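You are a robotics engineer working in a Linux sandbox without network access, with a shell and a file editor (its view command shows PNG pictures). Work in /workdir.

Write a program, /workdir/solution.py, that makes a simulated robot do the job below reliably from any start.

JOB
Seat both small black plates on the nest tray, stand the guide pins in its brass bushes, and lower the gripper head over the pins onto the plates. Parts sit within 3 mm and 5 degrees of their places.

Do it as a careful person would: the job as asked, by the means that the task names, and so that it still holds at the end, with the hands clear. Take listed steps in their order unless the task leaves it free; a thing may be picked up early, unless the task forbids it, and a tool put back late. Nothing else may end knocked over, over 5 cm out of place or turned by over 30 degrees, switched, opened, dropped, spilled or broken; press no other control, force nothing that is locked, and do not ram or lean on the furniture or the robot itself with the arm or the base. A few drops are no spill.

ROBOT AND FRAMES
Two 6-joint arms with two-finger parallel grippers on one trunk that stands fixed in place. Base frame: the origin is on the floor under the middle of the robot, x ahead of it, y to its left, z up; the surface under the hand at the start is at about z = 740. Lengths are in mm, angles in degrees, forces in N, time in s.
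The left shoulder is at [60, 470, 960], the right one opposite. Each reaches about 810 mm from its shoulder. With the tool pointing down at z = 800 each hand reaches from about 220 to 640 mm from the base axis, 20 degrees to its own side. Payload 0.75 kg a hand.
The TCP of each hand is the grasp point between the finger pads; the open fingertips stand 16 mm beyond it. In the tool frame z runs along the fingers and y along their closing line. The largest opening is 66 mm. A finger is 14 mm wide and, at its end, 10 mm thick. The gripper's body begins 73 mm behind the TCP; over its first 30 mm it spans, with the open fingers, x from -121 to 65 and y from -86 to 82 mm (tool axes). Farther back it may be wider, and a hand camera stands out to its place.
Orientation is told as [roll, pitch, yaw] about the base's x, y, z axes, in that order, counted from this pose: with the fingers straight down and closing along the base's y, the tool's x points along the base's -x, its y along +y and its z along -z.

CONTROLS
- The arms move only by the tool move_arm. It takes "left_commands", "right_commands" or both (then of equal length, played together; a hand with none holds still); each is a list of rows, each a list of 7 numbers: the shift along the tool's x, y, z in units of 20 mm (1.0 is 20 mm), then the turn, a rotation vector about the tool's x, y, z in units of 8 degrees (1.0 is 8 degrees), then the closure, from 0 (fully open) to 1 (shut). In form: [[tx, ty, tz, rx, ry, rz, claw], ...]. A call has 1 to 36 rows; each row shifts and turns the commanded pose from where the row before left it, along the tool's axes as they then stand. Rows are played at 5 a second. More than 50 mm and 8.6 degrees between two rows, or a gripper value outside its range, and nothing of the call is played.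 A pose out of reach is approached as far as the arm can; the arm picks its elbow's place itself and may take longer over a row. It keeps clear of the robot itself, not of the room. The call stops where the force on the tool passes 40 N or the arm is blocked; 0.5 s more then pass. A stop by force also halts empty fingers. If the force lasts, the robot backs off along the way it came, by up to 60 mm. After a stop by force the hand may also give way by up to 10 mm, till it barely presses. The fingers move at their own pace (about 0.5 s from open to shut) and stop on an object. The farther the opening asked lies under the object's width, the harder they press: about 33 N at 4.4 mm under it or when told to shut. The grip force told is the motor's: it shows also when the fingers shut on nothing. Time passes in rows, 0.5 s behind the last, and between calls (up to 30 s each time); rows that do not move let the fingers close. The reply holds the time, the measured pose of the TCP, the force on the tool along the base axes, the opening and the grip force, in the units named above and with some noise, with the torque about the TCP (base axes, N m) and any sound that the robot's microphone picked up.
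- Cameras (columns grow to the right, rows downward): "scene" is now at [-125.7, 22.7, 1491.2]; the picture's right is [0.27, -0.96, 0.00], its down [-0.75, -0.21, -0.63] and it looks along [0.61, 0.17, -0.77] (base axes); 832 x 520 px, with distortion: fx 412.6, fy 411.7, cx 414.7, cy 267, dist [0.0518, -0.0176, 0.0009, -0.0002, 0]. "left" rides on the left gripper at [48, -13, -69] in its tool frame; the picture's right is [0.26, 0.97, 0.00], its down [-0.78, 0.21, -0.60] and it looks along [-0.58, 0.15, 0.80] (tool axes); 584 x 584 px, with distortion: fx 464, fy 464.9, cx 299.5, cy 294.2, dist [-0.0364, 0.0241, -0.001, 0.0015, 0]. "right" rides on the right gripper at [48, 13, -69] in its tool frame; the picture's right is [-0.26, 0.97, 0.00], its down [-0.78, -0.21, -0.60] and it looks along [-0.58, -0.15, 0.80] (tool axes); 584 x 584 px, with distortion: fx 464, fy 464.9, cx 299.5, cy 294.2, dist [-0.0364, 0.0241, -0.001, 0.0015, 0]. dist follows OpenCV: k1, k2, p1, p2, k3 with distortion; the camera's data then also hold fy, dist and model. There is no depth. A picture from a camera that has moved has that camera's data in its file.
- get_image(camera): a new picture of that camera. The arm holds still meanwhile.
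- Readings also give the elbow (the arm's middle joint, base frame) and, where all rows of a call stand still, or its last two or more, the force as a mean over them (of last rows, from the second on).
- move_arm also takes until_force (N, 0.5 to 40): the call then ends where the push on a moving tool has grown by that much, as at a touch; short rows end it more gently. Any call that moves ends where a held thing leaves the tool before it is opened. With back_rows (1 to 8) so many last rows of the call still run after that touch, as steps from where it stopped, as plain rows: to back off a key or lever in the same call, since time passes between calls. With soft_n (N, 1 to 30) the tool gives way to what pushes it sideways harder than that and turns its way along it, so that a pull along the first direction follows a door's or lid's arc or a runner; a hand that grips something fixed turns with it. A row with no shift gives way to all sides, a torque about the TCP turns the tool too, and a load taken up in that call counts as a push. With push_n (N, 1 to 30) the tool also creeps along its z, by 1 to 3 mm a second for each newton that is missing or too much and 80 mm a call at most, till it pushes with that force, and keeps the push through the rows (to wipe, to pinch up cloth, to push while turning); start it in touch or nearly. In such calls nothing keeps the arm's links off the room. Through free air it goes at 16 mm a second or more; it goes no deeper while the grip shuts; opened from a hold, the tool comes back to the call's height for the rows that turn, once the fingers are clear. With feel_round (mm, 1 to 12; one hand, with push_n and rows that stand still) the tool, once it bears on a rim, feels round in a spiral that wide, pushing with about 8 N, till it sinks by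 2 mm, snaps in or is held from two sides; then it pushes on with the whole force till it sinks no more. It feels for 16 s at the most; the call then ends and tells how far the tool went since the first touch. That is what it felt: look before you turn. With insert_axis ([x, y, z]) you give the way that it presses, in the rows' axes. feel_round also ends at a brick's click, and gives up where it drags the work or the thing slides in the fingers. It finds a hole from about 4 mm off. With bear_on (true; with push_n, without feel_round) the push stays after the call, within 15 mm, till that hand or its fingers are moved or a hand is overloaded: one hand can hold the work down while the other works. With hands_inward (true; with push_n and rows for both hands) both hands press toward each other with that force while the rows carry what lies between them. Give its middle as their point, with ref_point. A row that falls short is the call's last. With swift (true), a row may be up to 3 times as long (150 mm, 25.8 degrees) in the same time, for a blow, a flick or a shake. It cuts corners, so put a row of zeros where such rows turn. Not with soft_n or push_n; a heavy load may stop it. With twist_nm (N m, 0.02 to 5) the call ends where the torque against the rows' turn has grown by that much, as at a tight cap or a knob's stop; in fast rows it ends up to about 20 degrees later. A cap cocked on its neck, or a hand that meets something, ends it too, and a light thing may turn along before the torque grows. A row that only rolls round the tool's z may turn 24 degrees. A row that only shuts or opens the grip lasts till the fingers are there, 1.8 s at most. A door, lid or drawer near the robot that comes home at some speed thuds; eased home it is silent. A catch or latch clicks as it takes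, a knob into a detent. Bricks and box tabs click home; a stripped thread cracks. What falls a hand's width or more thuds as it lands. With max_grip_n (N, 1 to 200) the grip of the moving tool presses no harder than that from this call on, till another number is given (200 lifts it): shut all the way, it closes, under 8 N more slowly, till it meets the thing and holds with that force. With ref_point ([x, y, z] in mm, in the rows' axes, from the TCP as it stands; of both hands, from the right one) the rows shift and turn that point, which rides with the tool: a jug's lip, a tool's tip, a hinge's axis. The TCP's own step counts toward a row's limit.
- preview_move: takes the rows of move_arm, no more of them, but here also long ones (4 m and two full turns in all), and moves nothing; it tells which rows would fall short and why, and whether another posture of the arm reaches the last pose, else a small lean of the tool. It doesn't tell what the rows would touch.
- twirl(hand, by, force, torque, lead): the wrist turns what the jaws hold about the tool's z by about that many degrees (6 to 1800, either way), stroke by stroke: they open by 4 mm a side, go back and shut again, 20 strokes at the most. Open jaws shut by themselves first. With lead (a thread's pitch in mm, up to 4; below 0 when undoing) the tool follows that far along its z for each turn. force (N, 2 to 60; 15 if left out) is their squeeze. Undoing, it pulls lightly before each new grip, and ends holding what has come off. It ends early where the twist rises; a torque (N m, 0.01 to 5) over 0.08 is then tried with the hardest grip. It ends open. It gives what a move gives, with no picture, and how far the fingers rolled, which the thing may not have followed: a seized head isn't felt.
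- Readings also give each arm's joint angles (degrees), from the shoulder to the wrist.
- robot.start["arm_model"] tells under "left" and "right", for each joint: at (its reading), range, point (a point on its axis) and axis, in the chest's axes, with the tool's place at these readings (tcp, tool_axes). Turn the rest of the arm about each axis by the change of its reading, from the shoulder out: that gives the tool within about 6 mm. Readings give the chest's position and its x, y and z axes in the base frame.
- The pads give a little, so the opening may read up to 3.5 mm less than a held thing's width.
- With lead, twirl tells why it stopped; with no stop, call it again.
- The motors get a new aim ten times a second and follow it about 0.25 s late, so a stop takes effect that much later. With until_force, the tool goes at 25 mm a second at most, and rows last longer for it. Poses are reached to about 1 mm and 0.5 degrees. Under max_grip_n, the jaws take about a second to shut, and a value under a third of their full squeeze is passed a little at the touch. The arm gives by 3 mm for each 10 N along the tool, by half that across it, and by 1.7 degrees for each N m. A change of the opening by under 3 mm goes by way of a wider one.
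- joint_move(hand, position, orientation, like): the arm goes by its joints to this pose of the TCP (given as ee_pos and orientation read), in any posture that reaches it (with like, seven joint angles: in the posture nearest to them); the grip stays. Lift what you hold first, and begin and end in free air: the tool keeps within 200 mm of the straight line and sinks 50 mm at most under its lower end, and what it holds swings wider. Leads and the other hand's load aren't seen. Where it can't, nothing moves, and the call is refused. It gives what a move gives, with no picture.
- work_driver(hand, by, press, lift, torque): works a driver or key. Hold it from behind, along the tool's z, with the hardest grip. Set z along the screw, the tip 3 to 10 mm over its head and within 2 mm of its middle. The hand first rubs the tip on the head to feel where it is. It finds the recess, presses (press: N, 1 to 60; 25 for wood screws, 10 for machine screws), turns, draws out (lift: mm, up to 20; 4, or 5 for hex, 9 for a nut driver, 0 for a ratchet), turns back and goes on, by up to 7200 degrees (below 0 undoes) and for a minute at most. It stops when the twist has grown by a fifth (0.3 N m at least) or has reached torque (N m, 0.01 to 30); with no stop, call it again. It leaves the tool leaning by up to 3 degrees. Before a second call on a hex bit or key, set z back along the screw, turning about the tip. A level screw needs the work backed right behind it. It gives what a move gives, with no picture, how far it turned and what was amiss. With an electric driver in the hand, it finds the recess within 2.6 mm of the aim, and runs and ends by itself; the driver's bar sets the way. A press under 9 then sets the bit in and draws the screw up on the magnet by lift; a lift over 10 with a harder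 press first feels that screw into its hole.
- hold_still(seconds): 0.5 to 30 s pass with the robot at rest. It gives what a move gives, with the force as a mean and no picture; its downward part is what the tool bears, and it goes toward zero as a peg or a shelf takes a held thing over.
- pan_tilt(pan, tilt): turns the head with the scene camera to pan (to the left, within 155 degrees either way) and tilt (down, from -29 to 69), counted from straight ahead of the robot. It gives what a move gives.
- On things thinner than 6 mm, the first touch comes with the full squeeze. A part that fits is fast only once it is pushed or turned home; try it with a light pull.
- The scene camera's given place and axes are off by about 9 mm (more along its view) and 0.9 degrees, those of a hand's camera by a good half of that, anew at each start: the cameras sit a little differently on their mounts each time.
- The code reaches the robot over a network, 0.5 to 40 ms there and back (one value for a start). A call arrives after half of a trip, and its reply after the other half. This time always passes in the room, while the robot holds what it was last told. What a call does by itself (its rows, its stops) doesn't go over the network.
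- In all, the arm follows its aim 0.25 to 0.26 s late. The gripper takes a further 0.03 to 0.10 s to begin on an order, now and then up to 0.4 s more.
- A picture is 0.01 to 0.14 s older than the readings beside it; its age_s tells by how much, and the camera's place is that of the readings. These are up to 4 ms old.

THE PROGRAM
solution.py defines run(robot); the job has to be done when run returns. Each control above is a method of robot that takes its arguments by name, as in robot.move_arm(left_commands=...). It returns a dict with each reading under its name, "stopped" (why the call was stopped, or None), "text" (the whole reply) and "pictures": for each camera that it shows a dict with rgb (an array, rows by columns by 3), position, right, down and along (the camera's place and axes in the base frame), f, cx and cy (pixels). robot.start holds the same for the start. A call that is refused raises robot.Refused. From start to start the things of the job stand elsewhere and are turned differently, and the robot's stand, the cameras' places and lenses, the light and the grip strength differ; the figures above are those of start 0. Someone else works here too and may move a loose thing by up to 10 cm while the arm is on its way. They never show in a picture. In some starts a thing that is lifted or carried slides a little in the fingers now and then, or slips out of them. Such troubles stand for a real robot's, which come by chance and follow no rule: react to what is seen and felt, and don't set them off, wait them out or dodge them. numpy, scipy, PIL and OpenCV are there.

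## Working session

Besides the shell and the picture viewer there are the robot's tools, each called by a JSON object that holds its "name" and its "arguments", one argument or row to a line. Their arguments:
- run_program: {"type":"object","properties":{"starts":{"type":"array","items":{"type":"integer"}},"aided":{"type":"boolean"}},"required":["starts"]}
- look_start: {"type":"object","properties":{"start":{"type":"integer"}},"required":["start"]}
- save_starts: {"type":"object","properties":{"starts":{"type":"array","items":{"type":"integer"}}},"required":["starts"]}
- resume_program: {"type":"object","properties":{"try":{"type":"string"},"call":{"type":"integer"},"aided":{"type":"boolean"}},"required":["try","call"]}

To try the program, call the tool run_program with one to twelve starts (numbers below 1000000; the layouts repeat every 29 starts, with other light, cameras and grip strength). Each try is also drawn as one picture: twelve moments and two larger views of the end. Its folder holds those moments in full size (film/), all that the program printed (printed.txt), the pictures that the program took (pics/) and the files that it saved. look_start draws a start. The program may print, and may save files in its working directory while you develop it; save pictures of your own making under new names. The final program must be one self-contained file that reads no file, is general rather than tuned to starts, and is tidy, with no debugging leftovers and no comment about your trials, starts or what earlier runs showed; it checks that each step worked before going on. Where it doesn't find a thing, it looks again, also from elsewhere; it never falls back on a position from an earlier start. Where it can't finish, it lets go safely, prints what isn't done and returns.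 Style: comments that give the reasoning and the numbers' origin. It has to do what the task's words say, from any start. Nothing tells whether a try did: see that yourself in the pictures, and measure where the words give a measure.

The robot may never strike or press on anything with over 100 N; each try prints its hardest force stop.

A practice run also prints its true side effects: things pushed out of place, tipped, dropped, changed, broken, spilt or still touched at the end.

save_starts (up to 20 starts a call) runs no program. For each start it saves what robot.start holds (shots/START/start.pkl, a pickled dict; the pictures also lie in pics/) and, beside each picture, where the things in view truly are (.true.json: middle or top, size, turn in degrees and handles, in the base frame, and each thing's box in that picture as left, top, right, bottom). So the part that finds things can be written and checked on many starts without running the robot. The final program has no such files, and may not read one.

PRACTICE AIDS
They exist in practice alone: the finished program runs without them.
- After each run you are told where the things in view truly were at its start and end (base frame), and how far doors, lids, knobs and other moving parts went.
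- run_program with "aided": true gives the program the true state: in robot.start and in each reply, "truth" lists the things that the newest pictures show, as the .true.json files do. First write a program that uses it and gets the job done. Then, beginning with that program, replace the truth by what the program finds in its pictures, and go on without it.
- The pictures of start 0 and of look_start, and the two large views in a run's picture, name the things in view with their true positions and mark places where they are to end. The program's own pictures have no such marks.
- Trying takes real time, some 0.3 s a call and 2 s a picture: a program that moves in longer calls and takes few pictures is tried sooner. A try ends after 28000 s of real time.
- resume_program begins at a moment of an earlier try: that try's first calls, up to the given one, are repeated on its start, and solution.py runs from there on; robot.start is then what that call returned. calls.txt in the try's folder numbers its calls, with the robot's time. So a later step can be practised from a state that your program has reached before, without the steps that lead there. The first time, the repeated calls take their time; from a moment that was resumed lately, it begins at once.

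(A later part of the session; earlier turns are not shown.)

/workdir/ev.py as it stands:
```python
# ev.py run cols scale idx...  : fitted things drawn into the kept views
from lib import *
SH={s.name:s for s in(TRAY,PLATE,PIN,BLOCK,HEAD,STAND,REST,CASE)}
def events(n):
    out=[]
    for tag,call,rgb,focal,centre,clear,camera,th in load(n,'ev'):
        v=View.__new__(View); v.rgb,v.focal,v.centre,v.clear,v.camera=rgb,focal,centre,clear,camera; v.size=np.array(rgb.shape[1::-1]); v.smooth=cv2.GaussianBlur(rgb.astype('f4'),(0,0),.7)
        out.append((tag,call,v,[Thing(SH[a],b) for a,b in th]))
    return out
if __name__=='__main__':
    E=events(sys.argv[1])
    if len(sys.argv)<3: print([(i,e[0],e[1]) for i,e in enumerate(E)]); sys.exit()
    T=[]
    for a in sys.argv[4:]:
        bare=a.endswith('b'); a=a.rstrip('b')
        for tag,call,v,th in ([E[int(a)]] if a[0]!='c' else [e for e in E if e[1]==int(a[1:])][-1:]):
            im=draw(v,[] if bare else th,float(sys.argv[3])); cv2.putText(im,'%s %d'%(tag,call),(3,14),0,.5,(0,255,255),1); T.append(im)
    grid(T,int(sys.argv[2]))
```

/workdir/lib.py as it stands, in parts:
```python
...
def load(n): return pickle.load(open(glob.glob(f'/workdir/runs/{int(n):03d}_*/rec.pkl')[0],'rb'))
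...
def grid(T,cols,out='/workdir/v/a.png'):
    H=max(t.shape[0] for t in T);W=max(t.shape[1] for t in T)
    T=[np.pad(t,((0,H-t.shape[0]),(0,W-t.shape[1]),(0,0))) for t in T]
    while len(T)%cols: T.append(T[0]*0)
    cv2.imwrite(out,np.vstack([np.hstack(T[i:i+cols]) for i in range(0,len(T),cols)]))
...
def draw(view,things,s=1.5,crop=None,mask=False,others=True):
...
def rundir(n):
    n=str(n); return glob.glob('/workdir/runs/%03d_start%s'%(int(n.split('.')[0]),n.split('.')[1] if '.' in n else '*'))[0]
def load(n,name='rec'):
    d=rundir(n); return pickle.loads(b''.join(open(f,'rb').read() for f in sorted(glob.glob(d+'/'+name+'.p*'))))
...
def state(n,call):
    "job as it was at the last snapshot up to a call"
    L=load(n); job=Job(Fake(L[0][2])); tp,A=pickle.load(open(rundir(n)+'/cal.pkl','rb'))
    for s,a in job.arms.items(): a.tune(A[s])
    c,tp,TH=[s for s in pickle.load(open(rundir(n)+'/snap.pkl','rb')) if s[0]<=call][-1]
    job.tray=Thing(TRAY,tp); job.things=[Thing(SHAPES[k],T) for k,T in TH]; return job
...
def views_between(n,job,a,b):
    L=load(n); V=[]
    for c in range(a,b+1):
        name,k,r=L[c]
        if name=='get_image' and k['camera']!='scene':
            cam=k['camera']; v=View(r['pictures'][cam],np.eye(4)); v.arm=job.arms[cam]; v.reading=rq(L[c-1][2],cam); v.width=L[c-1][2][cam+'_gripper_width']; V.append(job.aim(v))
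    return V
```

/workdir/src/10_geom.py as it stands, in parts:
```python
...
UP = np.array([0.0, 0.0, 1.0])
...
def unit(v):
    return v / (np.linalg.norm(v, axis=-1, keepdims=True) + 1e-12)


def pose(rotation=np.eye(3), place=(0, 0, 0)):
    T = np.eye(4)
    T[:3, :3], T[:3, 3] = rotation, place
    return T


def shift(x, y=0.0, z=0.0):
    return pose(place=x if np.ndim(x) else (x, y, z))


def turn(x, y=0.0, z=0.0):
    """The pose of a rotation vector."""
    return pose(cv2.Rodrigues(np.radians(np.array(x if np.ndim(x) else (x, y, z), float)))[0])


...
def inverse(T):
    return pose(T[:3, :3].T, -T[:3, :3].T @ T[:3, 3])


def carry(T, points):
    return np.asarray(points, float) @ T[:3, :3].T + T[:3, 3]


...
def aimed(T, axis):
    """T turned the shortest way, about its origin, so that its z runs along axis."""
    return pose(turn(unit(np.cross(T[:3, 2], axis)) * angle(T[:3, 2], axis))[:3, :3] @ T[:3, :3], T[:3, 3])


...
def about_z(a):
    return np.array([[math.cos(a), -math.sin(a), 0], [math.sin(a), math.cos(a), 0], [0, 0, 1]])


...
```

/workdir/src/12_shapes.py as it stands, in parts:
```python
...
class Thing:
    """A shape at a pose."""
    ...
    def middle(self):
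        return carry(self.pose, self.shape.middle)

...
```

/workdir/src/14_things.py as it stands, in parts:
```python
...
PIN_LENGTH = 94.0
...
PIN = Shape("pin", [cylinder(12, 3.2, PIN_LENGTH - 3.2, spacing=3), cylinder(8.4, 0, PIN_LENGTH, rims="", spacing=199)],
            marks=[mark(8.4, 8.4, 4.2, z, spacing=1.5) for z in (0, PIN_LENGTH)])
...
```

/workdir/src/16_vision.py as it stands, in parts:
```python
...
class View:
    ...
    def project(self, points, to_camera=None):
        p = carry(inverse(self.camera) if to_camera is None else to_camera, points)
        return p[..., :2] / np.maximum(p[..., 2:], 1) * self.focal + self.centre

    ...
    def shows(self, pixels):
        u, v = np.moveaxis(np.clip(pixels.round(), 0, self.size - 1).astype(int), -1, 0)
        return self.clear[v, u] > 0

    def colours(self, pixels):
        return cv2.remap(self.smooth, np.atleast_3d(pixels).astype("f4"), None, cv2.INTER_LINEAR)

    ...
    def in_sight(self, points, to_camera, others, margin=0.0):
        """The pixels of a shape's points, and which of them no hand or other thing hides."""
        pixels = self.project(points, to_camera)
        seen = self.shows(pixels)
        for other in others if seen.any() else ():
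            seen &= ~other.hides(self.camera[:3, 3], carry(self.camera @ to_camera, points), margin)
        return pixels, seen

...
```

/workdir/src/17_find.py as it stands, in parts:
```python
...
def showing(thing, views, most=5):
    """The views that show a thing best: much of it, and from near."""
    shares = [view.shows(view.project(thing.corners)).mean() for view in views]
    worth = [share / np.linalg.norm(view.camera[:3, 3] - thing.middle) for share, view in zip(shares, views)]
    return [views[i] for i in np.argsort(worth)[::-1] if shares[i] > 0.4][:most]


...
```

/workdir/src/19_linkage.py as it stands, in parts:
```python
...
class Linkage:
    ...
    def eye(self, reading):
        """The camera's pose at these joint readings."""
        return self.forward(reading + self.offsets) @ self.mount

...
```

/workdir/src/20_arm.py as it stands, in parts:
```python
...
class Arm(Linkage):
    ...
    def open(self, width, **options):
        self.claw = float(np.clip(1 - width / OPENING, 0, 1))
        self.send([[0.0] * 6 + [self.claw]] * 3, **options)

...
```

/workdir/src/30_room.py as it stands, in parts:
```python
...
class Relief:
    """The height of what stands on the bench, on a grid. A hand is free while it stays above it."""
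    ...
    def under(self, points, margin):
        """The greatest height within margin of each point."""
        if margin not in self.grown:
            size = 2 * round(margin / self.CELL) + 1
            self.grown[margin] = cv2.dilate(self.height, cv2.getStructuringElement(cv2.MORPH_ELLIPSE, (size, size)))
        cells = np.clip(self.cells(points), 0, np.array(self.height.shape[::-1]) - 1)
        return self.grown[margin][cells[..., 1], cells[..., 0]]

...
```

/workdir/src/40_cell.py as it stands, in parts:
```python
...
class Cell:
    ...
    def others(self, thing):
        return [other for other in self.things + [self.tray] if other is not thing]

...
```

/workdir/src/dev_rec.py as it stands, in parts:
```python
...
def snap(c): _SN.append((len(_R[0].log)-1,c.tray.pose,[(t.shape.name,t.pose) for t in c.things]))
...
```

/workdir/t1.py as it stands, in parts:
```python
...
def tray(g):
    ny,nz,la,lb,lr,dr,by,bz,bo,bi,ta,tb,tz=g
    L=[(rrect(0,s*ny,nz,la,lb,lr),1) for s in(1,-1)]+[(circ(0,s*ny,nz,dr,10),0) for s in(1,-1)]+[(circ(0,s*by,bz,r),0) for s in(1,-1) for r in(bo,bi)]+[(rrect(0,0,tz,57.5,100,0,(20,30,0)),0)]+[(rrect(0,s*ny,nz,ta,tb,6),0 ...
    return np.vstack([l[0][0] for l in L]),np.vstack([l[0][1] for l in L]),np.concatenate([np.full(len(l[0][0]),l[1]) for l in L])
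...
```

{"name": "run_program", "arguments": {
  "starts": [30,32,35,41,46,28,33],
  "aided": true
}}

```text
start 30: the program ran to its end; ended at 424 s after 163 calls; force stops 0; side effects: none; picture: runs/039_start30/film.png
truly, at the start (base frame, mm): small black plate middle [440.0, 177.0, 744.0], turned -21.0 degrees; guide pin middle [285.0, -30.0, 792.0], turned -71.0 degrees; small black plate middle [500.0, -63.0, 758.0], turned -162.0 degrees; guide pin middle [333.0, -14.0, 792.0], turned -71.0 degrees; gripper head middle [615.0, 159.0, 793.0], turned -90.0 degrees; red plug middle [392.0, 352.0, 746.0], turned -90.0 degrees; blue plug middle [324.0, 352.0, 746.0], turned -90.0 degrees; nest tray middle [315.0, 140.0, 757.0], turned -90.0 degrees; pin block middle [309.0, -22.0, 752.0], turned -71.0 degrees; yellow plug middle [256.0, 352.0, 746.0], turned -90.0 degrees; red plug middle [426.0, 442.0, 746.0], turned -90.0 degrees; blue plug middle [358.0, 442.0, 746.0], turned -90.0 degrees; yellow plug middle [290.0, 442.0, 746.0], turned -90.0 degrees; case middle [320.0, -205.0, 748.0], turned -87.0 degrees; parking stand middle [589.0, 102.0, 761.0], turned -99.0 degrees; ribbed rest middle [467.0, -36.0, 748.0], turned -80.0 degrees
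truly, at the end (base frame, mm): small black plate middle [440.0, 177.0, 744.0], turned -21.0 degrees; guide pin middle [285.0, -145.0, 746.0], turned 88.0 degrees; small black plate middle [500.0, -63.0, 758.0], turned -162.0 degrees; guide pin middle [437.0, 232.0, 746.0], turned -81.0 degrees; gripper head middle [615.0, 159.0, 793.0], turned -90.0 degrees; case middle [320.0, -205.0, 748.0], turned -87.0 degrees; pin block middle [309.0, -22.0, 752.0], turned -73.0 degrees; blue plug middle [358.0, 442.0, 746.0], turned -90.0 degrees; yellow plug middle [290.0, 442.0, 746.0], turned -90.0 degrees; red plug middle [426.0, 442.0, 746.0], turned -90.0 degrees; case middle [440.0, -205.0, 748.0], turned -92.0 degrees; blue plug middle [324.0, 352.0, 746.0], turned -90.0 degrees; red plug middle [392.0, 352.0, 746.0], turned -90.0 degrees; yellow plug middle [256.0, 352.0, 746.0], turned -90.0 degrees; valve panel middle [535.0, 540.0, 763.0], turned -90.0 degrees; ribbed rest middle [467.0, -36.0, 748.0], turned -80.0 degrees
truly, parts that move: brown mailer front wall turns from 90 (shut) to 0 (open) degrees: 0 at the start, 0 to 0 on the way, 0 at the end; brown mailer back wall turns from 90 (shut) to 0 (open) degrees: -0 at the start, -0 to -0 on the way, -0 at the end; brown mailer right front ear turns from 90 (shut) to 0 (open) degrees: -0 at the start, -0 to -0 on the way, -0 at the end; brown mailer right outer wall turns from 90 (shut) to 0 (open) degrees: -0 at the start, -0 to -0 on the way, -0 at the end; brown mailer left front ear turns from 90 (shut) to 0 (open) degrees: -0 at the start, -0 to -0 on the way, -0 at the end; brown mailer left outer wall turns from 90 (shut) to 0 (open) degrees: -0 at the start, -0 to -0 on the way, -0 at the end; brown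 mailer right back ear turns from 90 (shut) to 0 (open) degrees: 0 at the start, 0 to 0 on the way, 0 at the end; brown mailer right wall top turns from 90 (shut) to 0 (open) degrees: -0 at the start, -0 to -0 on the way, -0 at the end
calls 164 pics 43 cpu 119

start 32: the program ran to its end; ended at 430 s after 168 calls; force stops 0; side effects: none; picture: runs/039_start32/film.png
truly, at the start (base frame, mm): small black plate middle [510.0, 149.0, 752.0], turned -179.0 degrees; guide pin middle [337.0, 27.0, 792.0], turned -79.0 degrees; small black plate middle [504.0, -91.0, 752.0], turned -113.0 degrees; guide pin middle [386.0, 37.0, 792.0], turned -79.0 degrees; gripper head middle [606.0, 98.0, 793.0], turned -78.0 degrees; nest tray middle [365.0, 190.0, 757.0], turned -90.0 degrees; pin block middle [362.0, 32.0, 752.0], turned -79.0 degrees; case middle [484.0, -197.0, 748.0], turned -55.0 degrees; brown mailer left inner wall middle [403.0, -289.0, 741.0], turned to -0.0 degrees (shut 90.0, open 0.0); ribbed rest middle [499.0, 54.0, 748.0], turned -88.0 degrees; blue plug middle [374.0, 401.0, 746.0], turned -90.0 degrees; yellow plug middle [306.0, 401.0, 746.0], turned -90.0 degrees; red plug middle [442.0, 401.0, 746.0], turned -90.0 degrees; brown mailer left wall top middle [403.0, -320.0, 741.0], turned to -0.0 degrees (shut 90.0, open 0.0); parking stand middle [598.0, 152.0, 761.0], turned -78.0 degrees; brown mailer left outer wall middle [403.0, -352.0, 741.0], turned to -0.0 degrees (shut 90.0, open 0.0)
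truly, at the end (base frame, mm): small black plate middle [510.0, 149.0, 752.0], turned -179.0 degrees; guide pin middle [371.0, 83.0, 787.0], turned -78.0 degrees; small black plate middle [504.0, -91.0, 752.0], turned -113.0 degrees; guide pin middle [377.0, 223.0, 818.0], turned -79.0 degrees; gripper head middle [606.0, 98.0, 793.0], turned -78.0 degrees; yellow plug middle [340.0, 491.0, 746.0], turned -90.0 degrees; blue plug middle [408.0, 491.0, 746.0], turned -90.0 degrees; yellow plug middle [306.0, 401.0, 746.0], turned -90.0 degrees; pin block middle [361.0, 33.0, 752.0], turned -79.0 degrees; blue plug middle [374.0, 401.0, 746.0], turned -90.0 degrees; red plug middle [476.0, 491.0, 746.0], turned -90.0 degrees; red plug middle [442.0, 401.0, 746.0], turned -90.0 degrees; case middle [484.0, -197.0, 748.0], turned -55.0 degrees; ribbed rest middle [499.0, 54.0, 748.0], turned -88.0 degrees; brown mailer left inner wall middle [403.0, -289.0, 741.0], turned to -0.0 degrees (shut 90.0, open 0.0); valve panel middle [585.0, 590.0, 763.0], turned -90.0 degrees
truly, parts that move: brown mailer left inner wall turns from 90 (shut) to 0 (open) degrees: -0 at the start, -0 to -0 on the way, -0 at the end; brown mailer left wall top turns from 90 (shut) to 0 (open) degrees: -0 at the start, -0 to -0 on the way, -0 at the end; brown mailer left outer wall turns from 90 (shut) to 0 (open) degrees: -0 at the start, -0 to -0 on the way, -0 at the end; brown mailer right front ear turns from 90 (shut) to 0 (open) degrees: -0 at the start, -0 to -0 on the way, -0 at the end; brown mailer front wall turns from 90 (shut) to 0 (open) degrees: 0 at the start, 0 to 0 on the way, 0 at the end; brown mailer right outer wall turns from 90 (shut) to 0 (open) degrees: -0 at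 the start, -0 to -0 on the way, -0 at the end; brown mailer right wall top turns from 90 (shut) to 0 (open) degrees: -0 at the start, -0 to -0 on the way, -0 at the end; brown mailer right inner wall turns from 90 (shut) to 0 (open) degrees: -0 at the start, -0 to -0 on the way, -0 at the end
calls 169 pics 43 cpu 139

start 35: the program ran to its end; ended at 583 s after 209 calls; force stops 0; side effects: none; picture: runs/039_start35/film.png
truly, at the start (base frame, mm): small black plate middle [343.0, -209.0, 753.0], turned 0.0 degrees; guide pin middle [326.0, -83.0, 792.0], turned -85.0 degrees; small black plate middle [530.0, -160.0, 744.0], turned 102.0 degrees; guide pin middle [376.0, -78.0, 792.0], turned -85.0 degrees; gripper head middle [535.0, 187.0, 785.0], turned -112.0 degrees; pin block middle [351.0, -81.0, 752.0], turned -85.0 degrees; case middle [337.0, -289.0, 748.0], turned -70.0 degrees; nest tray middle [365.0, 90.0, 757.0], turned -90.0 degrees; case middle [490.0, -255.0, 748.0], turned -92.0 degrees; ribbed rest middle [505.0, -35.0, 748.0], turned -90.0 degrees; brown mailer left inner wall middle [403.0, -389.0, 741.0], turned to -0.0 degrees (shut 90.0, open 0.0); brown mailer left wall top middle [403.0, -420.0, 741.0], turned to -0.0 degrees (shut 90.0, open 0.0); blue plug middle [374.0, 302.0, 746.0], turned -90.0 degrees; yellow plug middle [306.0, 302.0, 746.0], turned -90.0 degrees; brown mailer left outer wall middle [403.0, -452.0, 741.0], turned to -0.0 degrees (shut 90.0, open 0.0); red plug middle [442.0, 302.0, 746.0], turned -90.0 degrees
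truly, at the end (base frame, mm): small black plate middle [343.0, -209.0, 753.0], turned 0.0 degrees; guide pin middle [400.0, 106.0, 818.0], turned -84.0 degrees; small black plate middle [530.0, -160.0, 744.0], turned 102.0 degrees; guide pin middle [387.0, -25.0, 787.0], turned -85.0 degrees; gripper head middle [535.0, 187.0, 785.0], turned -112.0 degrees; pin block middle [351.0, -81.0, 752.0], turned -86.0 degrees; case middle [337.0, -289.0, 748.0], turned -70.0 degrees; yellow plug middle [340.0, 392.0, 746.0], turned -90.0 degrees; blue plug middle [408.0, 392.0, 746.0], turned -90.0 degrees; case middle [490.0, -255.0, 748.0], turned -92.0 degrees; red plug middle [476.0, 392.0, 746.0], turned -90.0 degrees; ribbed rest middle [505.0, -35.0, 748.0], turned -90.0 degrees; yellow plug middle [306.0, 302.0, 746.0], turned -90.0 degrees; brown mailer left inner wall middle [403.0, -389.0, 741.0], turned to -0.0 degrees (shut 90.0, open 0.0); blue plug middle [374.0, 302.0, 746.0], turned -90.0 degrees; valve panel middle [585.0, 490.0, 763.0], turned -90.0 degrees
truly, parts that move: brown mailer left inner wall turns from 90 (shut) to 0 (open) degrees: -0 at the start, -0 to -0 on the way, -0 at the end; brown mailer left wall top turns from 90 (shut) to 0 (open) degrees: -0 at the start, -0 to -0 on the way, -0 at the end; brown mailer left outer wall turns from 90 (shut) to 0 (open) degrees: -0 at the start, -0 to -0 on the way, -0 at the end; brown mailer front wall turns from 90 (shut) to 0 (open) degrees: 0 at the start, 0 to 0 on the way, 0 at the end; brown mailer left front ear turns from 90 (shut) to 0 (open) degrees: -0 at the start, -0 to -0 on the way, -0 at the end; brown mailer right front ear turns from 90 (shut) to 0 (open) degrees: -0 at the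 start, -0 to -0 on the way, -0 at the end; brown mailer back wall turns from 90 (shut) to 0 (open) degrees: -0 at the start, -0 to -0 on the way, -0 at the end; brown mailer left back ear turns from 90 (shut) to 0 (open) degrees: 0 at the start, 0 to 0 on the way, 0 at the end
calls 210 pics 54 cpu 233

start 41: the program ran to its end; ended at 429 s after 169 calls; force stops 0; side effects: none; picture: runs/039_start41/film.png
truly, at the start (base frame, mm): small black plate middle [466.0, 229.0, 757.0], turned -5.0 degrees; guide pin middle [320.0, 29.0, 792.0], turned -111.0 degrees; small black plate middle [331.0, -86.0, 753.0], turned 39.0 degrees; guide pin middle [367.0, 11.0, 792.0], turned -111.0 degrees; gripper head middle [682.0, 225.0, 788.0], turned 123.0 degrees; nest tray middle [365.0, 190.0, 757.0], turned -90.0 degrees; blue plug middle [374.0, 401.0, 746.0], turned -90.0 degrees; red plug middle [442.0, 401.0, 746.0], turned -90.0 degrees; pin block middle [343.0, 20.0, 752.0], turned -111.0 degrees; yellow plug middle [306.0, 401.0, 746.0], turned -90.0 degrees; ribbed rest middle [495.0, 171.0, 748.0], turned -91.0 degrees; case middle [355.0, -161.0, 748.0], turned -96.0 degrees; blue plug middle [408.0, 491.0, 746.0], turned -90.0 degrees; yellow plug middle [340.0, 491.0, 746.0], turned -90.0 degrees; parking stand middle [622.0, 241.0, 761.0], turned -103.0 degrees; red plug middle [476.0, 491.0, 746.0], turned -90.0 degrees
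truly, at the end (base frame, mm): small black plate middle [466.0, 229.0, 757.0], turned -5.0 degrees; guide pin middle [356.0, 66.0, 787.0], turned -110.0 degrees; small black plate middle [331.0, -86.0, 753.0], turned 39.0 degrees; guide pin middle [428.0, 50.0, 787.0], turned -111.0 degrees; gripper head middle [682.0, 225.0, 788.0], turned 123.0 degrees; yellow plug middle [340.0, 491.0, 746.0], turned -90.0 degrees; case middle [355.0, -161.0, 748.0], turned -96.0 degrees; blue plug middle [408.0, 491.0, 746.0], turned -90.0 degrees; pin block middle [342.0, 21.0, 752.0], turned -111.0 degrees; yellow plug middle [306.0, 401.0, 746.0], turned -90.0 degrees; blue plug middle [374.0, 401.0, 746.0], turned -90.0 degrees; red plug middle [476.0, 491.0, 746.0], turned -90.0 degrees; red plug middle [442.0, 401.0, 746.0], turned -90.0 degrees; case middle [490.0, -155.0, 748.0], turned -92.0 degrees; brown mailer left inner wall middle [403.0, -289.0, 741.0], turned to -0.0 degrees (shut 90.0, open 0.0); valve panel middle [585.0, 590.0, 763.0], turned -90.0 degrees
truly, parts that move: brown mailer left inner wall turns from 90 (shut) to 0 (open) degrees: -0 at the start, -0 to -0 on the way, -0 at the end; brown mailer right front ear turns from 90 (shut) to 0 (open) degrees: -0 at the start, -0 to -0 on the way, -0 at the end; brown mailer front wall turns from 90 (shut) to 0 (open) degrees: 0 at the start, 0 to 0 on the way, 0 at the end; brown mailer right outer wall turns from 90 (shut) to 0 (open) degrees: -0 at the start, -0 to -0 on the way, -0 at the end; brown mailer right wall top turns from 90 (shut) to 0 (open) degrees: -0 at the start, -0 to -0 on the way, -0 at the end; brown mailer right inner wall turns from 90 (shut) to 0 (open) degrees: -0 at the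 start, -0 to -0 on the way, -0 at the end; brown mailer left front ear turns from 90 (shut) to 0 (open) degrees: -0 at the start, -0 to -0 on the way, -0 at the end; brown mailer right back ear turns from 90 (shut) to 0 (open) degrees: 0 at the start, 0 to 0 on the way, 0 at the end
calls 170 pics 43 cpu 199

start 46: the program ran to its end; ended at 431 s after 170 calls; force stops 0; side effects: none; picture: runs/039_start46/film.png
truly, at the start (base frame, mm): small black plate middle [463.0, 161.0, 744.0], turned 146.0 degrees; guide pin middle [307.0, -12.0, 792.0], turned -91.0 degrees; small black plate middle [434.0, -105.0, 744.0], turned 54.0 degrees; guide pin middle [357.0, -13.0, 792.0], turned -91.0 degrees; gripper head middle [660.0, 159.0, 785.0], turned 57.0 degrees; nest tray middle [315.0, 140.0, 757.0], turned -90.0 degrees; pin block middle [332.0, -13.0, 752.0], turned -91.0 degrees; case middle [320.0, -205.0, 748.0], turned -87.0 degrees; red plug middle [392.0, 351.0, 746.0], turned -90.0 degrees; parking stand middle [555.0, 145.0, 761.0], turned -90.0 degrees; blue plug middle [324.0, 351.0, 746.0], turned -90.0 degrees; case middle [440.0, -205.0, 748.0], turned -92.0 degrees; ribbed rest middle [455.0, 15.0, 748.0], turned -90.0 degrees; yellow plug middle [256.0, 351.0, 746.0], turned -90.0 degrees; blue plug middle [358.0, 441.0, 746.0], turned -90.0 degrees; red plug middle [426.0, 441.0, 746.0], turned -90.0 degrees
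truly, at the end (base frame, mm): small black plate middle [463.0, 161.0, 744.0], turned 146.0 degrees; guide pin middle [327.0, 74.0, 760.0], turned -96.0 degrees; small black plate middle [434.0, -105.0, 744.0], turned 54.0 degrees; guide pin middle [405.0, 59.0, 746.0], turned 170.0 degrees; gripper head middle [660.0, 159.0, 785.0], turned 57.0 degrees; case middle [320.0, -205.0, 748.0], turned -87.0 degrees; blue plug middle [358.0, 441.0, 746.0], turned -90.0 degrees; yellow plug middle [290.0, 441.0, 746.0], turned -90.0 degrees; pin block middle [332.0, -30.0, 752.0], turned -93.0 degrees; red plug middle [426.0, 441.0, 746.0], turned -90.0 degrees; case middle [440.0, -205.0, 748.0], turned -92.0 degrees; blue plug middle [324.0, 351.0, 746.0], turned -90.0 degrees; red plug middle [392.0, 351.0, 746.0], turned -90.0 degrees; yellow plug middle [256.0, 351.0, 746.0], turned -90.0 degrees; valve panel middle [535.0, 540.0, 763.0], turned -90.0 degrees; brown mailer left inner wall middle [353.0, -339.0, 741.0], turned to -0.0 degrees (shut 90.0, open 0.0)
truly, parts that move: brown mailer front wall turns from 90 (shut) to 0 (open) degrees: 0 at the start, 0 to 0 on the way, 0 at the end; brown mailer back wall turns from 90 (shut) to 0 (open) degrees: -0 at the start, -0 to -0 on the way, -0 at the end; brown mailer right front ear turns from 90 (shut) to 0 (open) degrees: -0 at the start, -0 to -0 on the way, -0 at the end; brown mailer left front ear turns from 90 (shut) to 0 (open) degrees: -0 at the start, -0 to -0 on the way, -0 at the end; brown mailer right outer wall turns from 90 (shut) to 0 (open) degrees: -0 at the start, -0 to -0 on the way, -0 at the end; brown mailer left outer wall turns from 90 (shut) to 0 (open) degrees: -0 at the start, -0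 to -0 on the way, -0 at the end; brown mailer right back ear turns from 90 (shut) to 0 (open) degrees: 0 at the start, 0 to 0 on the way, 0 at the end; brown mailer left back ear turns from 90 (shut) to 0 (open) degrees: 0 at the start, 0 to 0 on the way, 0 at the end
calls 171 pics 43 cpu 126

start 28: the program ran to its end; ended at 447 s after 171 calls; force stops 0; side effects: none; picture: runs/039_start28/film.png
truly, at the start (base frame, mm): small black plate middle [485.0, 78.0, 746.0], turned 161.0 degrees; guide pin middle [320.0, -143.0, 792.0], turned -53.0 degrees; small black plate middle [540.0, -43.0, 756.0], turned -23.0 degrees; guide pin middle [360.0, -113.0, 792.0], turned -53.0 degrees; gripper head middle [708.0, 197.0, 760.0], turned -33.0 degrees; nest tray middle [365.0, 90.0, 757.0], turned -90.0 degrees; yellow plug middle [306.0, 301.0, 746.0], turned -90.0 degrees; blue plug middle [374.0, 301.0, 746.0], turned -90.0 degrees; pin block middle [340.0, -128.0, 752.0], turned -53.0 degrees; red plug middle [442.0, 301.0, 746.0], turned -90.0 degrees; case middle [370.0, -255.0, 748.0], turned -87.0 degrees; yellow plug middle [340.0, 391.0, 746.0], turned -90.0 degrees; ribbed rest middle [497.0, -41.0, 748.0], turned -86.0 degrees; blue plug middle [408.0, 391.0, 746.0], turned -90.0 degrees; parking stand middle [605.0, 95.0, 761.0], turned -90.0 degrees; red plug middle [476.0, 391.0, 746.0], turned -90.0 degrees
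truly, at the end (base frame, mm): small black plate middle [463.0, 83.0, 744.0], turned 24.0 degrees; guide pin middle [362.0, -76.0, 787.0], turned -47.0 degrees; small black plate middle [540.0, -43.0, 756.0], turned -23.0 degrees; guide pin middle [430.0, 127.0, 753.0], turned -1.0 degrees; gripper head middle [708.0, 197.0, 760.0], turned -33.0 degrees; pin block middle [341.0, -127.0, 752.0], turned -53.0 degrees; case middle [370.0, -255.0, 748.0], turned -87.0 degrees; yellow plug middle [340.0, 391.0, 746.0], turned -90.0 degrees; blue plug middle [408.0, 391.0, 746.0], turned -90.0 degrees; case middle [490.0, -255.0, 748.0], turned -92.0 degrees; red plug middle [476.0, 391.0, 746.0], turned -90.0 degrees; yellow plug middle [306.0, 301.0, 746.0], turned -90.0 degrees; blue plug middle [374.0, 301.0, 746.0], turned -90.0 degrees; ribbed rest middle [497.0, -41.0, 748.0], turned -86.0 degrees; brown mailer left inner wall middle [403.0, -389.0, 741.0], turned to -0.0 degrees (shut 90.0, open 0.0); red plug middle [442.0, 301.0, 746.0], turned -90.0 degrees
truly, parts that move: brown mailer front wall turns from 90 (shut) to 0 (open) degrees: 0 at the start, 0 to 0 on the way, 0 at the end; brown mailer left front ear turns from 90 (shut) to 0 (open) degrees: -0 at the start, -0 to -0 on the way, -0 at the end; brown mailer left outer wall turns from 90 (shut) to 0 (open) degrees: -0 at the start, -0 to -0 on the way, -0 at the end; brown mailer left wall top turns from 90 (shut) to 0 (open) degrees: -0 at the start, -0 to -0 on the way, -0 at the end; brown mailer right front ear turns from 90 (shut) to 0 (open) degrees: -0 at the start, -0 to -0 on the way, -0 at the end; brown mailer left inner wall turns from 90 (shut) to 0 (open) degrees: -0 at the start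, -0 to -0 on the way, -0 at the end; brown mailer back wall turns from 90 (shut) to 0 (open) degrees: -0 at the start, -0 to -0 on the way, -0 at the end; brown mailer left back ear turns from 90 (shut) to 0 (open) degrees: 0 at the start, 0 to 0 on the way, 0 at the end
calls 172 pics 43 cpu 136

start 33: the program ran to its end; ended at 448 s after 168 calls; force stops 0; side effects: none; picture: runs/039_start33/film.png
truly, at the start (base frame, mm): small black plate middle [453.0, 194.0, 744.0], turned 52.0 degrees; guide pin middle [313.0, -84.0, 792.0], turned -80.0 degrees; small black plate middle [568.0, 7.0, 744.0], turned -106.0 degrees; guide pin middle [363.0, -75.0, 792.0], turned -80.0 degrees; gripper head middle [628.0, 160.0, 785.0], turned 85.0 degrees; nest tray middle [315.0, 140.0, 757.0], turned -90.0 degrees; pin block middle [338.0, -80.0, 752.0], turned -80.0 degrees; ribbed rest middle [455.0, 15.0, 748.0], turned -90.0 degrees; blue plug middle [324.0, 351.0, 746.0], turned -90.0 degrees; yellow plug middle [256.0, 351.0, 746.0], turned -90.0 degrees; red plug middle [392.0, 351.0, 746.0], turned -90.0 degrees; parking stand middle [555.0, 145.0, 761.0], turned -90.0 degrees; case middle [320.0, -205.0, 748.0], turned -87.0 degrees; case middle [440.0, -205.0, 748.0], turned -92.0 degrees; yellow plug middle [290.0, 441.0, 746.0], turned -90.0 degrees; blue plug middle [358.0, 441.0, 746.0], turned -90.0 degrees
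truly, at the end (base frame, mm): small black plate middle [453.0, 194.0, 744.0], turned 52.0 degrees; guide pin middle [346.0, -3.0, 754.0], turned 167.0 degrees; small black plate middle [568.0, 7.0, 744.0], turned -106.0 degrees; guide pin middle [356.0, 26.0, 746.0], turned -64.0 degrees; gripper head middle [628.0, 160.0, 785.0], turned 85.0 degrees; blue plug middle [358.0, 441.0, 746.0], turned -90.0 degrees; yellow plug middle [290.0, 441.0, 746.0], turned -90.0 degrees; pin block middle [337.0, -79.0, 752.0], turned -82.0 degrees; case middle [320.0, -205.0, 748.0], turned -87.0 degrees; red plug middle [426.0, 441.0, 746.0], turned -90.0 degrees; blue plug middle [324.0, 351.0, 746.0], turned -90.0 degrees; red plug middle [392.0, 351.0, 746.0], turned -90.0 degrees; yellow plug middle [256.0, 351.0, 746.0], turned -90.0 degrees; valve panel middle [535.0, 540.0, 763.0], turned -90.0 degrees; case middle [440.0, -205.0, 748.0], turned -92.0 degrees; brown mailer left inner wall middle [353.0, -339.0, 741.0], turned to -0.0 degrees (shut 90.0, open 0.0)
truly, parts that move: brown mailer front wall turns from 90 (shut) to 0 (open) degrees: 0 at the start, 0 to 0 on the way, 0 at the end; brown mailer back wall turns from 90 (shut) to 0 (open) degrees: -0 at the start, -0 to -0 on the way, -0 at the end; brown mailer right front ear turns from 90 (shut) to 0 (open) degrees: -0 at the start, -0 to -0 on the way, -0 at the end; brown mailer right outer wall turns from 90 (shut) to 0 (open) degrees: -0 at the start, -0 to -0 on the way, -0 at the end; brown mailer left front ear turns from 90 (shut) to 0 (open) degrees: -0 at the start, -0 to -0 on the way, -0 at the end; brown mailer left outer wall turns from 90 (shut) to 0 (open) degrees: -0 at the start, -0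 to -0 on the way, -0 at the end; brown mailer right back ear turns from 90 (shut) to 0 (open) degrees: 0 at the start, 0 to 0 on the way, 0 at the end; brown mailer right wall top turns from 90 (shut) to 0 (open) degrees: -0 at the start, -0 to -0 on the way, -0 at the end
calls 169 pics 43 cpu 126
```

```bash
cd /workdir && cat > src/17b_gleam.py <<'E'


# A pin mirrors what is round it, so away from the block and the bushes its outline hardly shows.
# But what faces upward mirrors the ceiling: a white streak along a pin that lies, a disc on one that stands.

def stands(T):
    return abs(T[2, 2]) > 0.7


def gleam(view, middles, axes, others):
    """For each of several poses of a pin, how much its spots in sight outshine both their flanks (0 to 1)."""
    if abs(axes[0, 2]) > 0.7:
        spots = (middles + UP * PIN_LENGTH / 2)[:, None].repeat(6, 1)
        across, inner = np.array([about_z(a)[0] for a in np.arange(6) * np.pi / 6]), (2.5, 4.3)
    else:
        spots = middles[:, None] + axes[:, None] * np.linspace(-45, 45, 16)[:, None] + UP
        across, inner = unit(np.cross(axes[:, None], spots - view.camera[:3, 3])), (1.0, 2.5)
    seen = view.in_sight(spots[0], inverse(view.camera), others)[1]
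    white = np.array([[view.colours(view.project(spots + side * r * across)).min(2) + 10 for r in (*inner, 7.5)]
                      for side in (-1, 1)])
    ratio = white[:, :2].max(1).min(0) / white[:, 2].max(0)
    return np.tanh(3 * np.log(ratio))[:, seen]


def refine_pin(pin, views, others, spread=(4, 4, 4)):
    """The pin at the pose near its own where it gleams most, found by trying ever closer round the best."""
    rng, first = np.random.default_rng(0), np.r_[pin.middle, UP if stands(pin.pose) else pin.pose[:3, 2]]
    best, spread = first, np.r_[spread, np.multiply(spread, 0 if stands(pin.pose) else 0.02)]
    for scale in 0.7 ** np.arange(8):
        tries = best + rng.normal(size=(150, 6)) * np.linspace(0, scale, 150)[:, None] ** 0.5 * spread
        gleams = np.hstack([gleam(view, tries[:, :3], unit(tries[:, 3:]), others) for view in views])
        scores = gleams.sum(1) / (gleams.shape[1] + 1) - 0.01 * (((tries - first) / (spread + 1e-9)) ** 2).sum(1)
        best = tries[scores.argmax()]
    T = aimed(shift(best[:3]) @ pose(pin.pose[:3, :3]), best[3:] * np.sign(best[3:] @ pin.pose[:3, 2]))
    return Thing(PIN, T @ shift(-PIN.middle), scores.max(), gleams.shape[1] * (3 if stands(T) else 1))


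def pin_guesses(views, low, high, others, count=8):
    """Poses of a standing or lying pin at which the views agree on something small and white."""
    cell = np.array([2.5, 2.5, 5.0])
    places = low + cell * np.moveaxis(np.indices(np.ceil((high - low) / cell).astype(int)), 0, -1)
    total, seen = np.zeros(places.shape[:3]), np.full(places.shape[:3], 1.5)
    for view in views:
        white = view.smooth.min(2) + 10
        ratio = white / cv2.morphologyEx(white, cv2.MORPH_OPEN, cv2.getStructuringElement(cv2.MORPH_ELLIPSE, (25, 25)))
        glints = cv2.GaussianBlur(np.tanh(2 * np.log(ratio)), (0, 0), 2.5) * view.clear
        u, v = np.moveaxis(np.clip(view.project(places).round(), 0, view.size - 1).astype(int), -1, 0)
        total += glints[v, u]
        seen += view.clear[v, u]
    shine = (total / seen * (places[..., 2] > Relief(others).under(places, 0))).astype("f4")
    shine = np.pad(shine, ((20, 20), (20, 20), (10, 10)))
    nx, ny, nz = total.shape
    for turns, spots, layers in (([np.eye(4)], [(0, 0, 45)], 10), ([turn(0, 0, yaw) @ turn(0, 90 - tilt, 0) for tilt in (0, 10, 20, 30) for yaw in range(0, 360 if tilt else 180, 6)], [(0, 0, z) for z in range(-40, 41, 10)], 8)):
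        first = 9 if len(spots) == 1 else 1
        best, which = np.zeros((nx, ny, layers), "f4"), np.zeros((nx, ny, layers), int)
        for i, T in enumerate(turns):
            cells = np.round(carry(T, spots) / cell).astype(int) + (20, 20, 10 + first)
            line = sum(np.sqrt(shine[x:x + nx, y:y + ny, z:z + layers]) for x, y, z in cells)
            which[line > best] = i
            np.maximum(best, line, out=best)
        for _ in range(count):
            x, y, z = np.unravel_index(best.argmax(), best.shape)
            yield Thing(PIN, shift(places[x, y, z + first]) @ turns[which[x, y, z]] @ shift(-PIN.middle), best[x, y, z] / len(spots))
            best[max(x - 8, 0):x + 9, max(y - 8, 0):y + 9] = 0
E
cat > t86.py <<'E'
from ev import *
def data(n):
    L=load(n); job=state(n,9999)
    a=pickle.load(open(rundir(n)+'/snap.pkl','rb'))[-1][0]; b=len(L)-1
    V=views_between(n,job,a,b); tr={}
    for c in range(a,b+1):
        for t in (L[c][2].get('truth',[]) if L[c][0]=='get_image' else []):
            if t['name'].startswith('guide pin') : tr[t['name'],tuple(np.round(np.array(t['centre'])/15))]=t
    t0=[t for t in L[0][2]['truth'] if t['name']=='nest tray'] or [t for l in L for t in l[2].get('truth',[]) if t['name']=='nest tray']
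    off=(job.tray.middle-t0[0]['centre'])*(1,1,0)
    return job,V,[(np.array(t['centre'])+off,t['tilt']) for t in tr.values()]
NS=['39.%d'%s for s in (30,32,35,41,46,28,33)]
E
cat > t89.py <<'E'
from t86 import *
import time
for n in NS:
    job,V,tr=data(n); job.things=[t for t in job.things if t.shape is not PIN]; O=job.others(None); t0=time.time()
    G=list(pin_guesses(V,*(job.tray.pose[:3,3]+np.array([(-130,-460,0),(440,220,140)])),O))
    print(n,len(V),[(c.round().tolist(),t) for c,t in tr],round(time.time()-t0))
    for part in (G[:8],G[8:]):
        R=[]; t0=time.time()
        for k,g in enumerate(part):
            near=showing(g,V,6)
            if not near: continue
            t=refine_pin(g,near,O); d=min((t.middle-c for c,_ in tr),key=np.linalg.norm)
            R.append((np.linalg.norm(d)<8,k,g.score,t.score,t.support,d.round(1).tolist() if np.linalg.norm(d)<8 else t.middle.round().tolist()))
        f=lambda R:' '.join('(%d %.2f %.2f n%d %s)'%r[1:] for r in sorted(R,key=lambda r:-r[3])[:2])
        print('   ','T',f([r for r in R if r[0]]),'| F',f([r for r in R if not r[0]]),round(time.time()-t0))
E
python t89.py
```

```text
39.30 17 [([286.0, -147.0, 746.0], 90), ([438.0, 230.0, 746.0], 90)] 14
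    T  | F (3 0.71 0.45 n90 [599.0, 137.0, 780.0]) (5 0.67 0.30 n72 [265.0, 134.0, 807.0]) 1
    T (0 0.82 0.92 n96 [0.3, 1.0, 1.3]) | F (6 0.76 0.88 n69 [219.0, 52.0, 743.0]) (3 0.76 0.87 n74 [218.0, 77.0, 741.0]) 3
39.32 17 [([372.0, 80.0, 787.0], 0), ([378.0, 220.0, 818.0], 0)] 15
    T (0 0.82 0.82 n108 [-0.2, 0.9, -2.4]) (1 0.76 0.67 n108 [1.2, 1.2, -1.3]) | F (4 0.72 0.36 n36 [711.0, 350.0, 822.0]) (7 0.72 0.35 n36 [702.0, 376.0, 830.0]) 1
    T  | F (5 0.75 0.85 n96 [269.0, 34.0, 744.0]) (6 0.75 0.84 n84 [268.0, 74.0, 742.0]) 3
39.35 17 [([398.0, 107.0, 818.0], 0), ([385.0, -24.0, 787.0], 0)] 13
    T (0 0.86 0.94 n108 [1.7, 0.3, -3.1]) (2 0.77 0.73 n108 [1.5, -0.0, -2.9]) | F (6 0.74 0.41 n36 [510.0, 228.0, 821.0]) (5 0.74 0.30 n108 [540.0, 166.0, 774.0]) 2
    T  | F (0 0.80 0.91 n95 [265.0, -69.0, 743.0]) (2 0.79 0.91 n87 [266.0, -90.0, 743.0]) 3
39.41 17 [([356.0, 66.0, 787.0], 0), ([428.0, 50.0, 787.0], 0)] 13
    T (0 0.85 0.86 n108 [0.6, 1.0, 0.1]) (1 0.84 0.76 n108 [0.3, 0.6, -2.4]) | F (5 0.68 0.54 n54 [658.0, 228.0, 777.0]) (2 0.71 0.37 n36 [544.0, 356.0, 796.0]) 2
    T  | F (0 0.81 0.89 n92 [267.0, 33.0, 740.0]) (1 0.81 0.88 n96 [267.0, 56.0, 741.0]) 3
39.46 17 [([322.0, 77.0, 760.0], 90), ([400.0, 62.0, 746.0], 90)] 15
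    T  | F (2 0.74 0.51 n36 [632.0, 300.0, 840.0]) (1 0.74 0.34 n36 [651.0, 311.0, 823.0]) 1
    T (0 0.90 0.97 n96 [0.2, -0.7, 3.8]) (1 0.90 0.96 n96 [2.3, -0.2, 0.9]) | F (3 0.80 0.85 n96 [479.0, 43.0, 755.0]) (5 0.79 0.84 n96 [478.0, -4.0, 756.0]) 3
39.28 17 [([366.0, -77.0, 787.0], 0), ([434.0, 126.0, 753.0], 99)] 13
    T (0 0.80 0.64 n108 [0.0, 1.2, -1.5]) | F (6 0.72 0.25 n36 [680.0, 265.0, 833.0]) (2 0.75 0.21 n36 [699.0, 279.0, 795.0]) 1
    T (0 0.85 0.94 n96 [0.6, -0.3, 1.1]) | F (2 0.76 0.86 n96 [272.0, -25.0, 744.0]) (3 0.76 0.86 n93 [272.0, -47.0, 743.0]) 3
39.33 17 [([348.0, -0.0, 754.0], 101), ([358.0, 29.0, 746.0], 90)] 13
    T  | F (1 0.75 0.37 n36 [652.0, 308.0, 828.0]) (5 0.74 0.24 n36 [631.0, 335.0, 825.0]) 1
    T (0 0.89 0.87 n96 [0.9, 0.7, 1.8]) (1 0.89 0.82 n96 [0.3, -1.1, 4.1]) | F (5 0.80 0.86 n96 [486.0, 45.0, 755.0]) (6 0.79 0.60 n96 [382.0, 40.0, 749.0]) 3
```

```bash
cd /workdir && cat > src/17b_gleam.py <<'E'


# A pin mirrors what is round it, so away from the block and the bushes its outline hardly shows.
# But what faces upward mirrors the ceiling: a white disc on a pin that stands, a streak along one that lies.
# These are spots along its axis and what each counts. Unlike a rib or a mat's border, the streak ends with the pin.
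DISC = np.array([(45.5, 1.0)])
STREAK = np.array([(z, 1.0) for z in range(-42, 43, 7)] + [(z, -2.0) for z in (-59, -52, 52, 59)])


def stands(axis):
    return abs(axis[2]) > 0.7


def gleam(view, middles, axes, others):
    """For several poses of a pin, how much each spot in sight outshines both its flanks (0 to 1), and what it counts."""
    if stands(axes[0]):
        along, counts = DISC.repeat(6, 0).T
        spots = middles[:, None] + UP * along[:, None]
        across, inner = np.array([about_z(a)[0] for a in np.arange(6) * np.pi / 6]), (2.5, 4.3)
    else:
        along, counts = STREAK.T
        spots = middles[:, None] + axes[:, None] * along[:, None] + 3 * UP
        across, inner = unit(np.cross(axes[:, None], spots - view.camera[:3, 3])), (1.0, 2.5)
    seen = view.in_sight(spots[0], inverse(view.camera), others)[1]
    white = np.array([[view.colours(view.project(spots + side * r * across)).min(2) + 10 for r in (*inner, 7.5)]
                      for side in (-1, 1)])
    ratio = white[:, :2].max(1).min(0) / white[:, 2].max(0)
    return np.tanh(3 * np.log(np.maximum(ratio, 1)))[:, seen], counts[seen]


def refine_pin(pin, views, spread, others):
    """The pin at the pose near its own where it gleams most, found by trying ever closer round the best."""
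    rng, axis = np.random.default_rng(0), pin.pose[:3, 2]
    best = first = np.r_[pin.middle, np.sign(axis[2]) * UP if stands(axis) else axis]
    spread = np.r_[spread, np.multiply(spread, 1e-6 if stands(axis) else 0.02)]
    for scale in 0.7 ** np.arange(8):
        tries = best + rng.normal(size=(150, 6)) * np.linspace(0, scale, 150)[:, None] ** 0.5 * spread
        gleams, counts = map(np.hstack, zip(*(gleam(view, tries[:, :3], unit(tries[:, 3:]), others) for view in views)))
        scores = gleams @ counts / (np.sum(counts > 0) + 1)
        i = np.argmax(scores - 0.01 * (((tries - first) / spread) ** 2).sum(1))
        best = tries[i]
    T = aimed(pose(pin.pose[:3, :3], best[:3]), best[3:]) @ shift(-PIN.middle)
    return Thing(PIN, T, scores[i], len(counts) * (4 if stands(axis) else 2))


def pin_guesses(views, low, high, others):
    """Poses of a pin, standing or lying, at which the views agree on something small and white."""
    cell, pad = np.array([2.5, 2.5, 5.0]), 25
    places = low + cell * np.moveaxis(np.indices(np.ceil((high - low) / cell).astype(int)), 0, -1)
    total, seen = np.zeros(places.shape[:3], "f4"), np.full(places.shape[:3], 1.5, "f4")
    for view in views:
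        white = view.smooth.min(2) + 10
        ratio = white / cv2.morphologyEx(white, cv2.MORPH_OPEN, cv2.getStructuringElement(cv2.MORPH_ELLIPSE, (25, 25)))
        shine = cv2.GaussianBlur(np.tanh(2 * np.log(ratio)), (0, 0), 2.5) * view.clear
        u, v = np.moveaxis(np.clip(view.project(places).round(), 0, view.size - 1).astype(int), -1, 0)
        total, seen = total + shine[v, u], seen + view.clear[v, u]
    shine = np.pad(np.sqrt(total / seen * (places[..., 2] > Relief(others).under(places, 0))), pad)
    lying = [turn(0, 0, yaw) @ turn(0, tilt, 0) for yaw in range(0, 180, 6) for tilt in range(60, 121, 10)]
    for spots, turns, layer in ((DISC, [np.eye(4)], 9), (STREAK, lying, 1)):
        best, which = np.zeros((2, *places.shape[:2], 10))
        for i, T in enumerate(turns):
            corners = np.round(spots[:, :1] * T[:3, 2] / cell).astype(int) + pad + (0, 0, layer)
            merit = sum(float(count) * shine[tuple(map(slice, corner, corner + best.shape))]
                        for corner, count in zip(corners, spots[:, 1]))
            which[merit > best] = i
            np.maximum(best, merit, out=best)
        for _ in range(8):
            x, y, z = np.unravel_index(best.argmax(), best.shape)
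            yield Thing(PIN, shift(places[x, y, z + layer]) @ turns[int(which[x, y, z])] @ shift(-PIN.middle), best[x, y, z])
            best[max(x - 6, 0):x + 7, max(y - 6, 0):y + 7] = 0
E
sed -i 's/refine_pin(g,near,O)/refine_pin(g,near,(4,4,4),O)/' t89.py; python t89.py
```

```text
39.30 17 [([286.0, -147.0, 746.0], 90), ([438.0, 230.0, 746.0], 90)] 21
    T  | F (7 0.67 0.32 n120 [264.0, 138.0, 807.0]) (5 0.69 0.28 n24 [618.0, 315.0, 831.0]) 1
    T (0 9.81 0.92 n204 [0.8, 1.0, 0.7]) (2 8.69 0.68 n186 [2.3, 0.8, -0.3]) | F (1 9.20 0.74 n204 [427.0, 229.0, 746.0]) (3 8.48 0.74 n166 [423.0, -203.0, 753.0]) 3
39.32 17 [([372.0, 80.0, 787.0], 0), ([378.0, 220.0, 818.0], 0)] 21
    T (0 0.82 0.82 n144 [0.2, 0.7, -1.9]) (1 0.76 0.69 n144 [1.2, 1.2, -0.0]) | F (5 0.72 0.37 n48 [712.0, 350.0, 823.0]) (2 0.75 0.35 n72 [519.0, 337.0, 814.0]) 1
    T  | F (5 7.97 0.80 n12 [529.0, 49.0, 748.0]) (2 8.50 0.75 n150 [467.0, -210.0, 757.0]) 3
39.35 17 [([398.0, 107.0, 818.0], 0), ([385.0, -24.0, 787.0], 0)] 23
    T (0 0.86 0.94 n144 [1.6, 0.4, -1.8]) (2 0.77 0.76 n144 [1.3, 1.0, -0.9]) | F (7 0.74 0.55 n48 [509.0, 229.0, 819.0]) (5 0.74 0.41 n48 [754.0, 308.0, 821.0]) 2
    T  | F (6 8.06 0.78 n48 [533.0, -4.0, 748.0]) (0 9.32 0.71 n180 [266.0, -92.0, 742.0]) 3
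39.41 17 [([356.0, 66.0, 787.0], 0), ([428.0, 50.0, 787.0], 0)] 20
    T (0 0.85 0.85 n144 [0.5, 0.6, -0.1]) (1 0.84 0.76 n144 [0.3, 0.4, -2.0]) | F (5 0.68 0.58 n72 [658.0, 228.0, 779.0]) (2 0.71 0.44 n48 [546.0, 357.0, 796.0]) 2
    T  | F (0 8.95 0.89 n132 [336.0, -170.0, 749.0]) (4 8.05 0.82 n84 [524.0, 196.0, 753.0]) 4
39.46 17 [([322.0, 77.0, 760.0], 90), ([400.0, 62.0, 746.0], 90)] 21
    T  | F (2 0.74 0.59 n48 [634.0, 301.0, 840.0]) (5 0.73 0.40 n48 [676.0, 362.0, 798.0]) 1
    T (1 10.19 0.97 n192 [3.2, -0.3, -0.6]) (0 10.34 0.96 n204 [0.5, -0.7, 0.1]) | F (3 9.21 0.83 n204 [402.0, 71.0, 748.0]) (4 9.13 0.80 n198 [398.0, 52.0, 746.0]) 3
39.28 17 [([366.0, -77.0, 787.0], 0), ([434.0, 126.0, 753.0], 99)] 21
    T (0 0.80 0.65 n144 [0.0, 1.3, -0.0]) | F (5 0.74 0.43 n48 [684.0, 267.0, 831.0]) (4 0.75 0.38 n48 [699.0, 300.0, 788.0]) 1
    T (0 9.70 0.94 n204 [0.2, -2.3, -1.5]) | F (3 8.25 0.75 n90 [476.0, -250.0, 754.0]) (1 9.00 0.71 n204 [435.0, 111.0, 757.0]) 3
39.33 17 [([348.0, -0.0, 754.0], 101), ([358.0, 29.0, 746.0], 90)] 22
    T  | F (7 0.74 0.39 n48 [672.0, 341.0, 812.0]) (1 0.75 0.38 n48 [655.0, 309.0, 828.0]) 1
    T (0 11.02 0.90 n190 [-0.2, 2.8, -2.8]) (2 9.98 0.90 n168 [2.0, -1.1, -5.7]) | F (5 8.60 0.76 n186 [425.0, -196.0, 754.0]) (7 8.50 0.71 n180 [224.0, -39.0, 746.0]) 3
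```

```bash
cd /workdir && cat > t90.py <<'E'
from t86 import *
I=[]
for n in ('39.30','39.33'):
    job,V,tr=data(n); job.things=[t for t in job.things if t.shape is not PIN]; O=job.others(None)
    c=tr[1][0]
    G=list(pin_guesses(V,c-(80,80,c[2]-740),c+(80,80,880-c[2]),O))[8:]
    F=[refine_pin(g,showing(g,V,6),(4,4,4),O) for g in G]
    for g,t in zip(G,F): print(n,g.middle-c,round(g.score,1),t.middle-c,round(t.score,2),t.pose[:3,2])
    t=max([t for t in F if np.linalg.norm(t.middle-c)<15],key=lambda t:t.score)
    for v in showing(t,V,6):
        u,w=v.project(c).astype(int); s=1.5
        I.append(np.pad(draw(v,[t],s),((150,150),(150,150),(0,0)))[int(w*s):int(w*s)+300,int(u*s):int(u*s)+300])
grid(I,6)
E
python t90.py
```

```text
39.30 [2.5 0.  4. ] 9.8 [0.89 0.96 0.23] 0.92 [0.98 0.14 0.12]
39.30 [-15.   -2.5   4. ] 9.1 [-11.34  -0.81   1.71] 0.73 [ 0.97  0.21 -0.1 ]
39.30 [-32.5  -5.    4. ] 8.2 [-25.43  -3.58   3.21] 0.6 [ 0.97  0.23 -0.11]
39.30 [20.   2.5  4. ] 8.2 [16.48  3.51 -1.47] 0.76 [1.   0.09 0.03]
39.30 [37.5  5.   4. ] 7.0 [31.19  4.61  0.11] 0.59 [1.   0.07 0.02]
39.30 [-50. -20.  19.] 6.3 [-50.63 -19.76  20.15] 0.24 [ 0.76  0.46 -0.46]
39.30 [ 20. -15.  19.] 6.0 [ 16.18 -14.11  18.61] 0.18 [-0.8   0.33 -0.5 ]
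39.30 [-60.  -37.5  14. ] 5.9 [-57.58 -38.28  12.4 ] 0.16 [ 0.42  0.83 -0.35]
39.33 [-12.5 -20.    4. ] 11.1 [-10.5  -24.25   3.85] 0.89 [-0.44  0.89  0.12]
39.33 [-2.5 -2.5  4. ] 10.9 [ 0.99 -0.63  3.16] 0.85 [ 0.89  0.43 -0.13]
39.33 [ -5.  -37.5   4. ] 10.1 [ -8.12 -29.99   2.63] 0.9 [-0.4   0.91 -0.11]
39.33 [-27.5   5.   19. ] 9.0 [-26.61   4.72  14.34] 0.53 [-0.42  0.73  0.53]
39.33 [35. 15. 14.] 9.0 [29.62 13.96 13.6 ] 0.62 [0.87 0.38 0.31]
39.33 [15.  5.  4.] 8.6 [10.44  3.55  3.15] 0.71 [ 0.86  0.48 -0.16]
39.33 [  2.5 -55.   14. ] 8.1 [  0.68 -50.07   7.57] 0.57 [-0.36  0.86 -0.36]
39.33 [ 70. -35.  19.] 8.0 [ 69.98 -38.46  15.18] 0.56 [-0.04  1.   -0.05]
```

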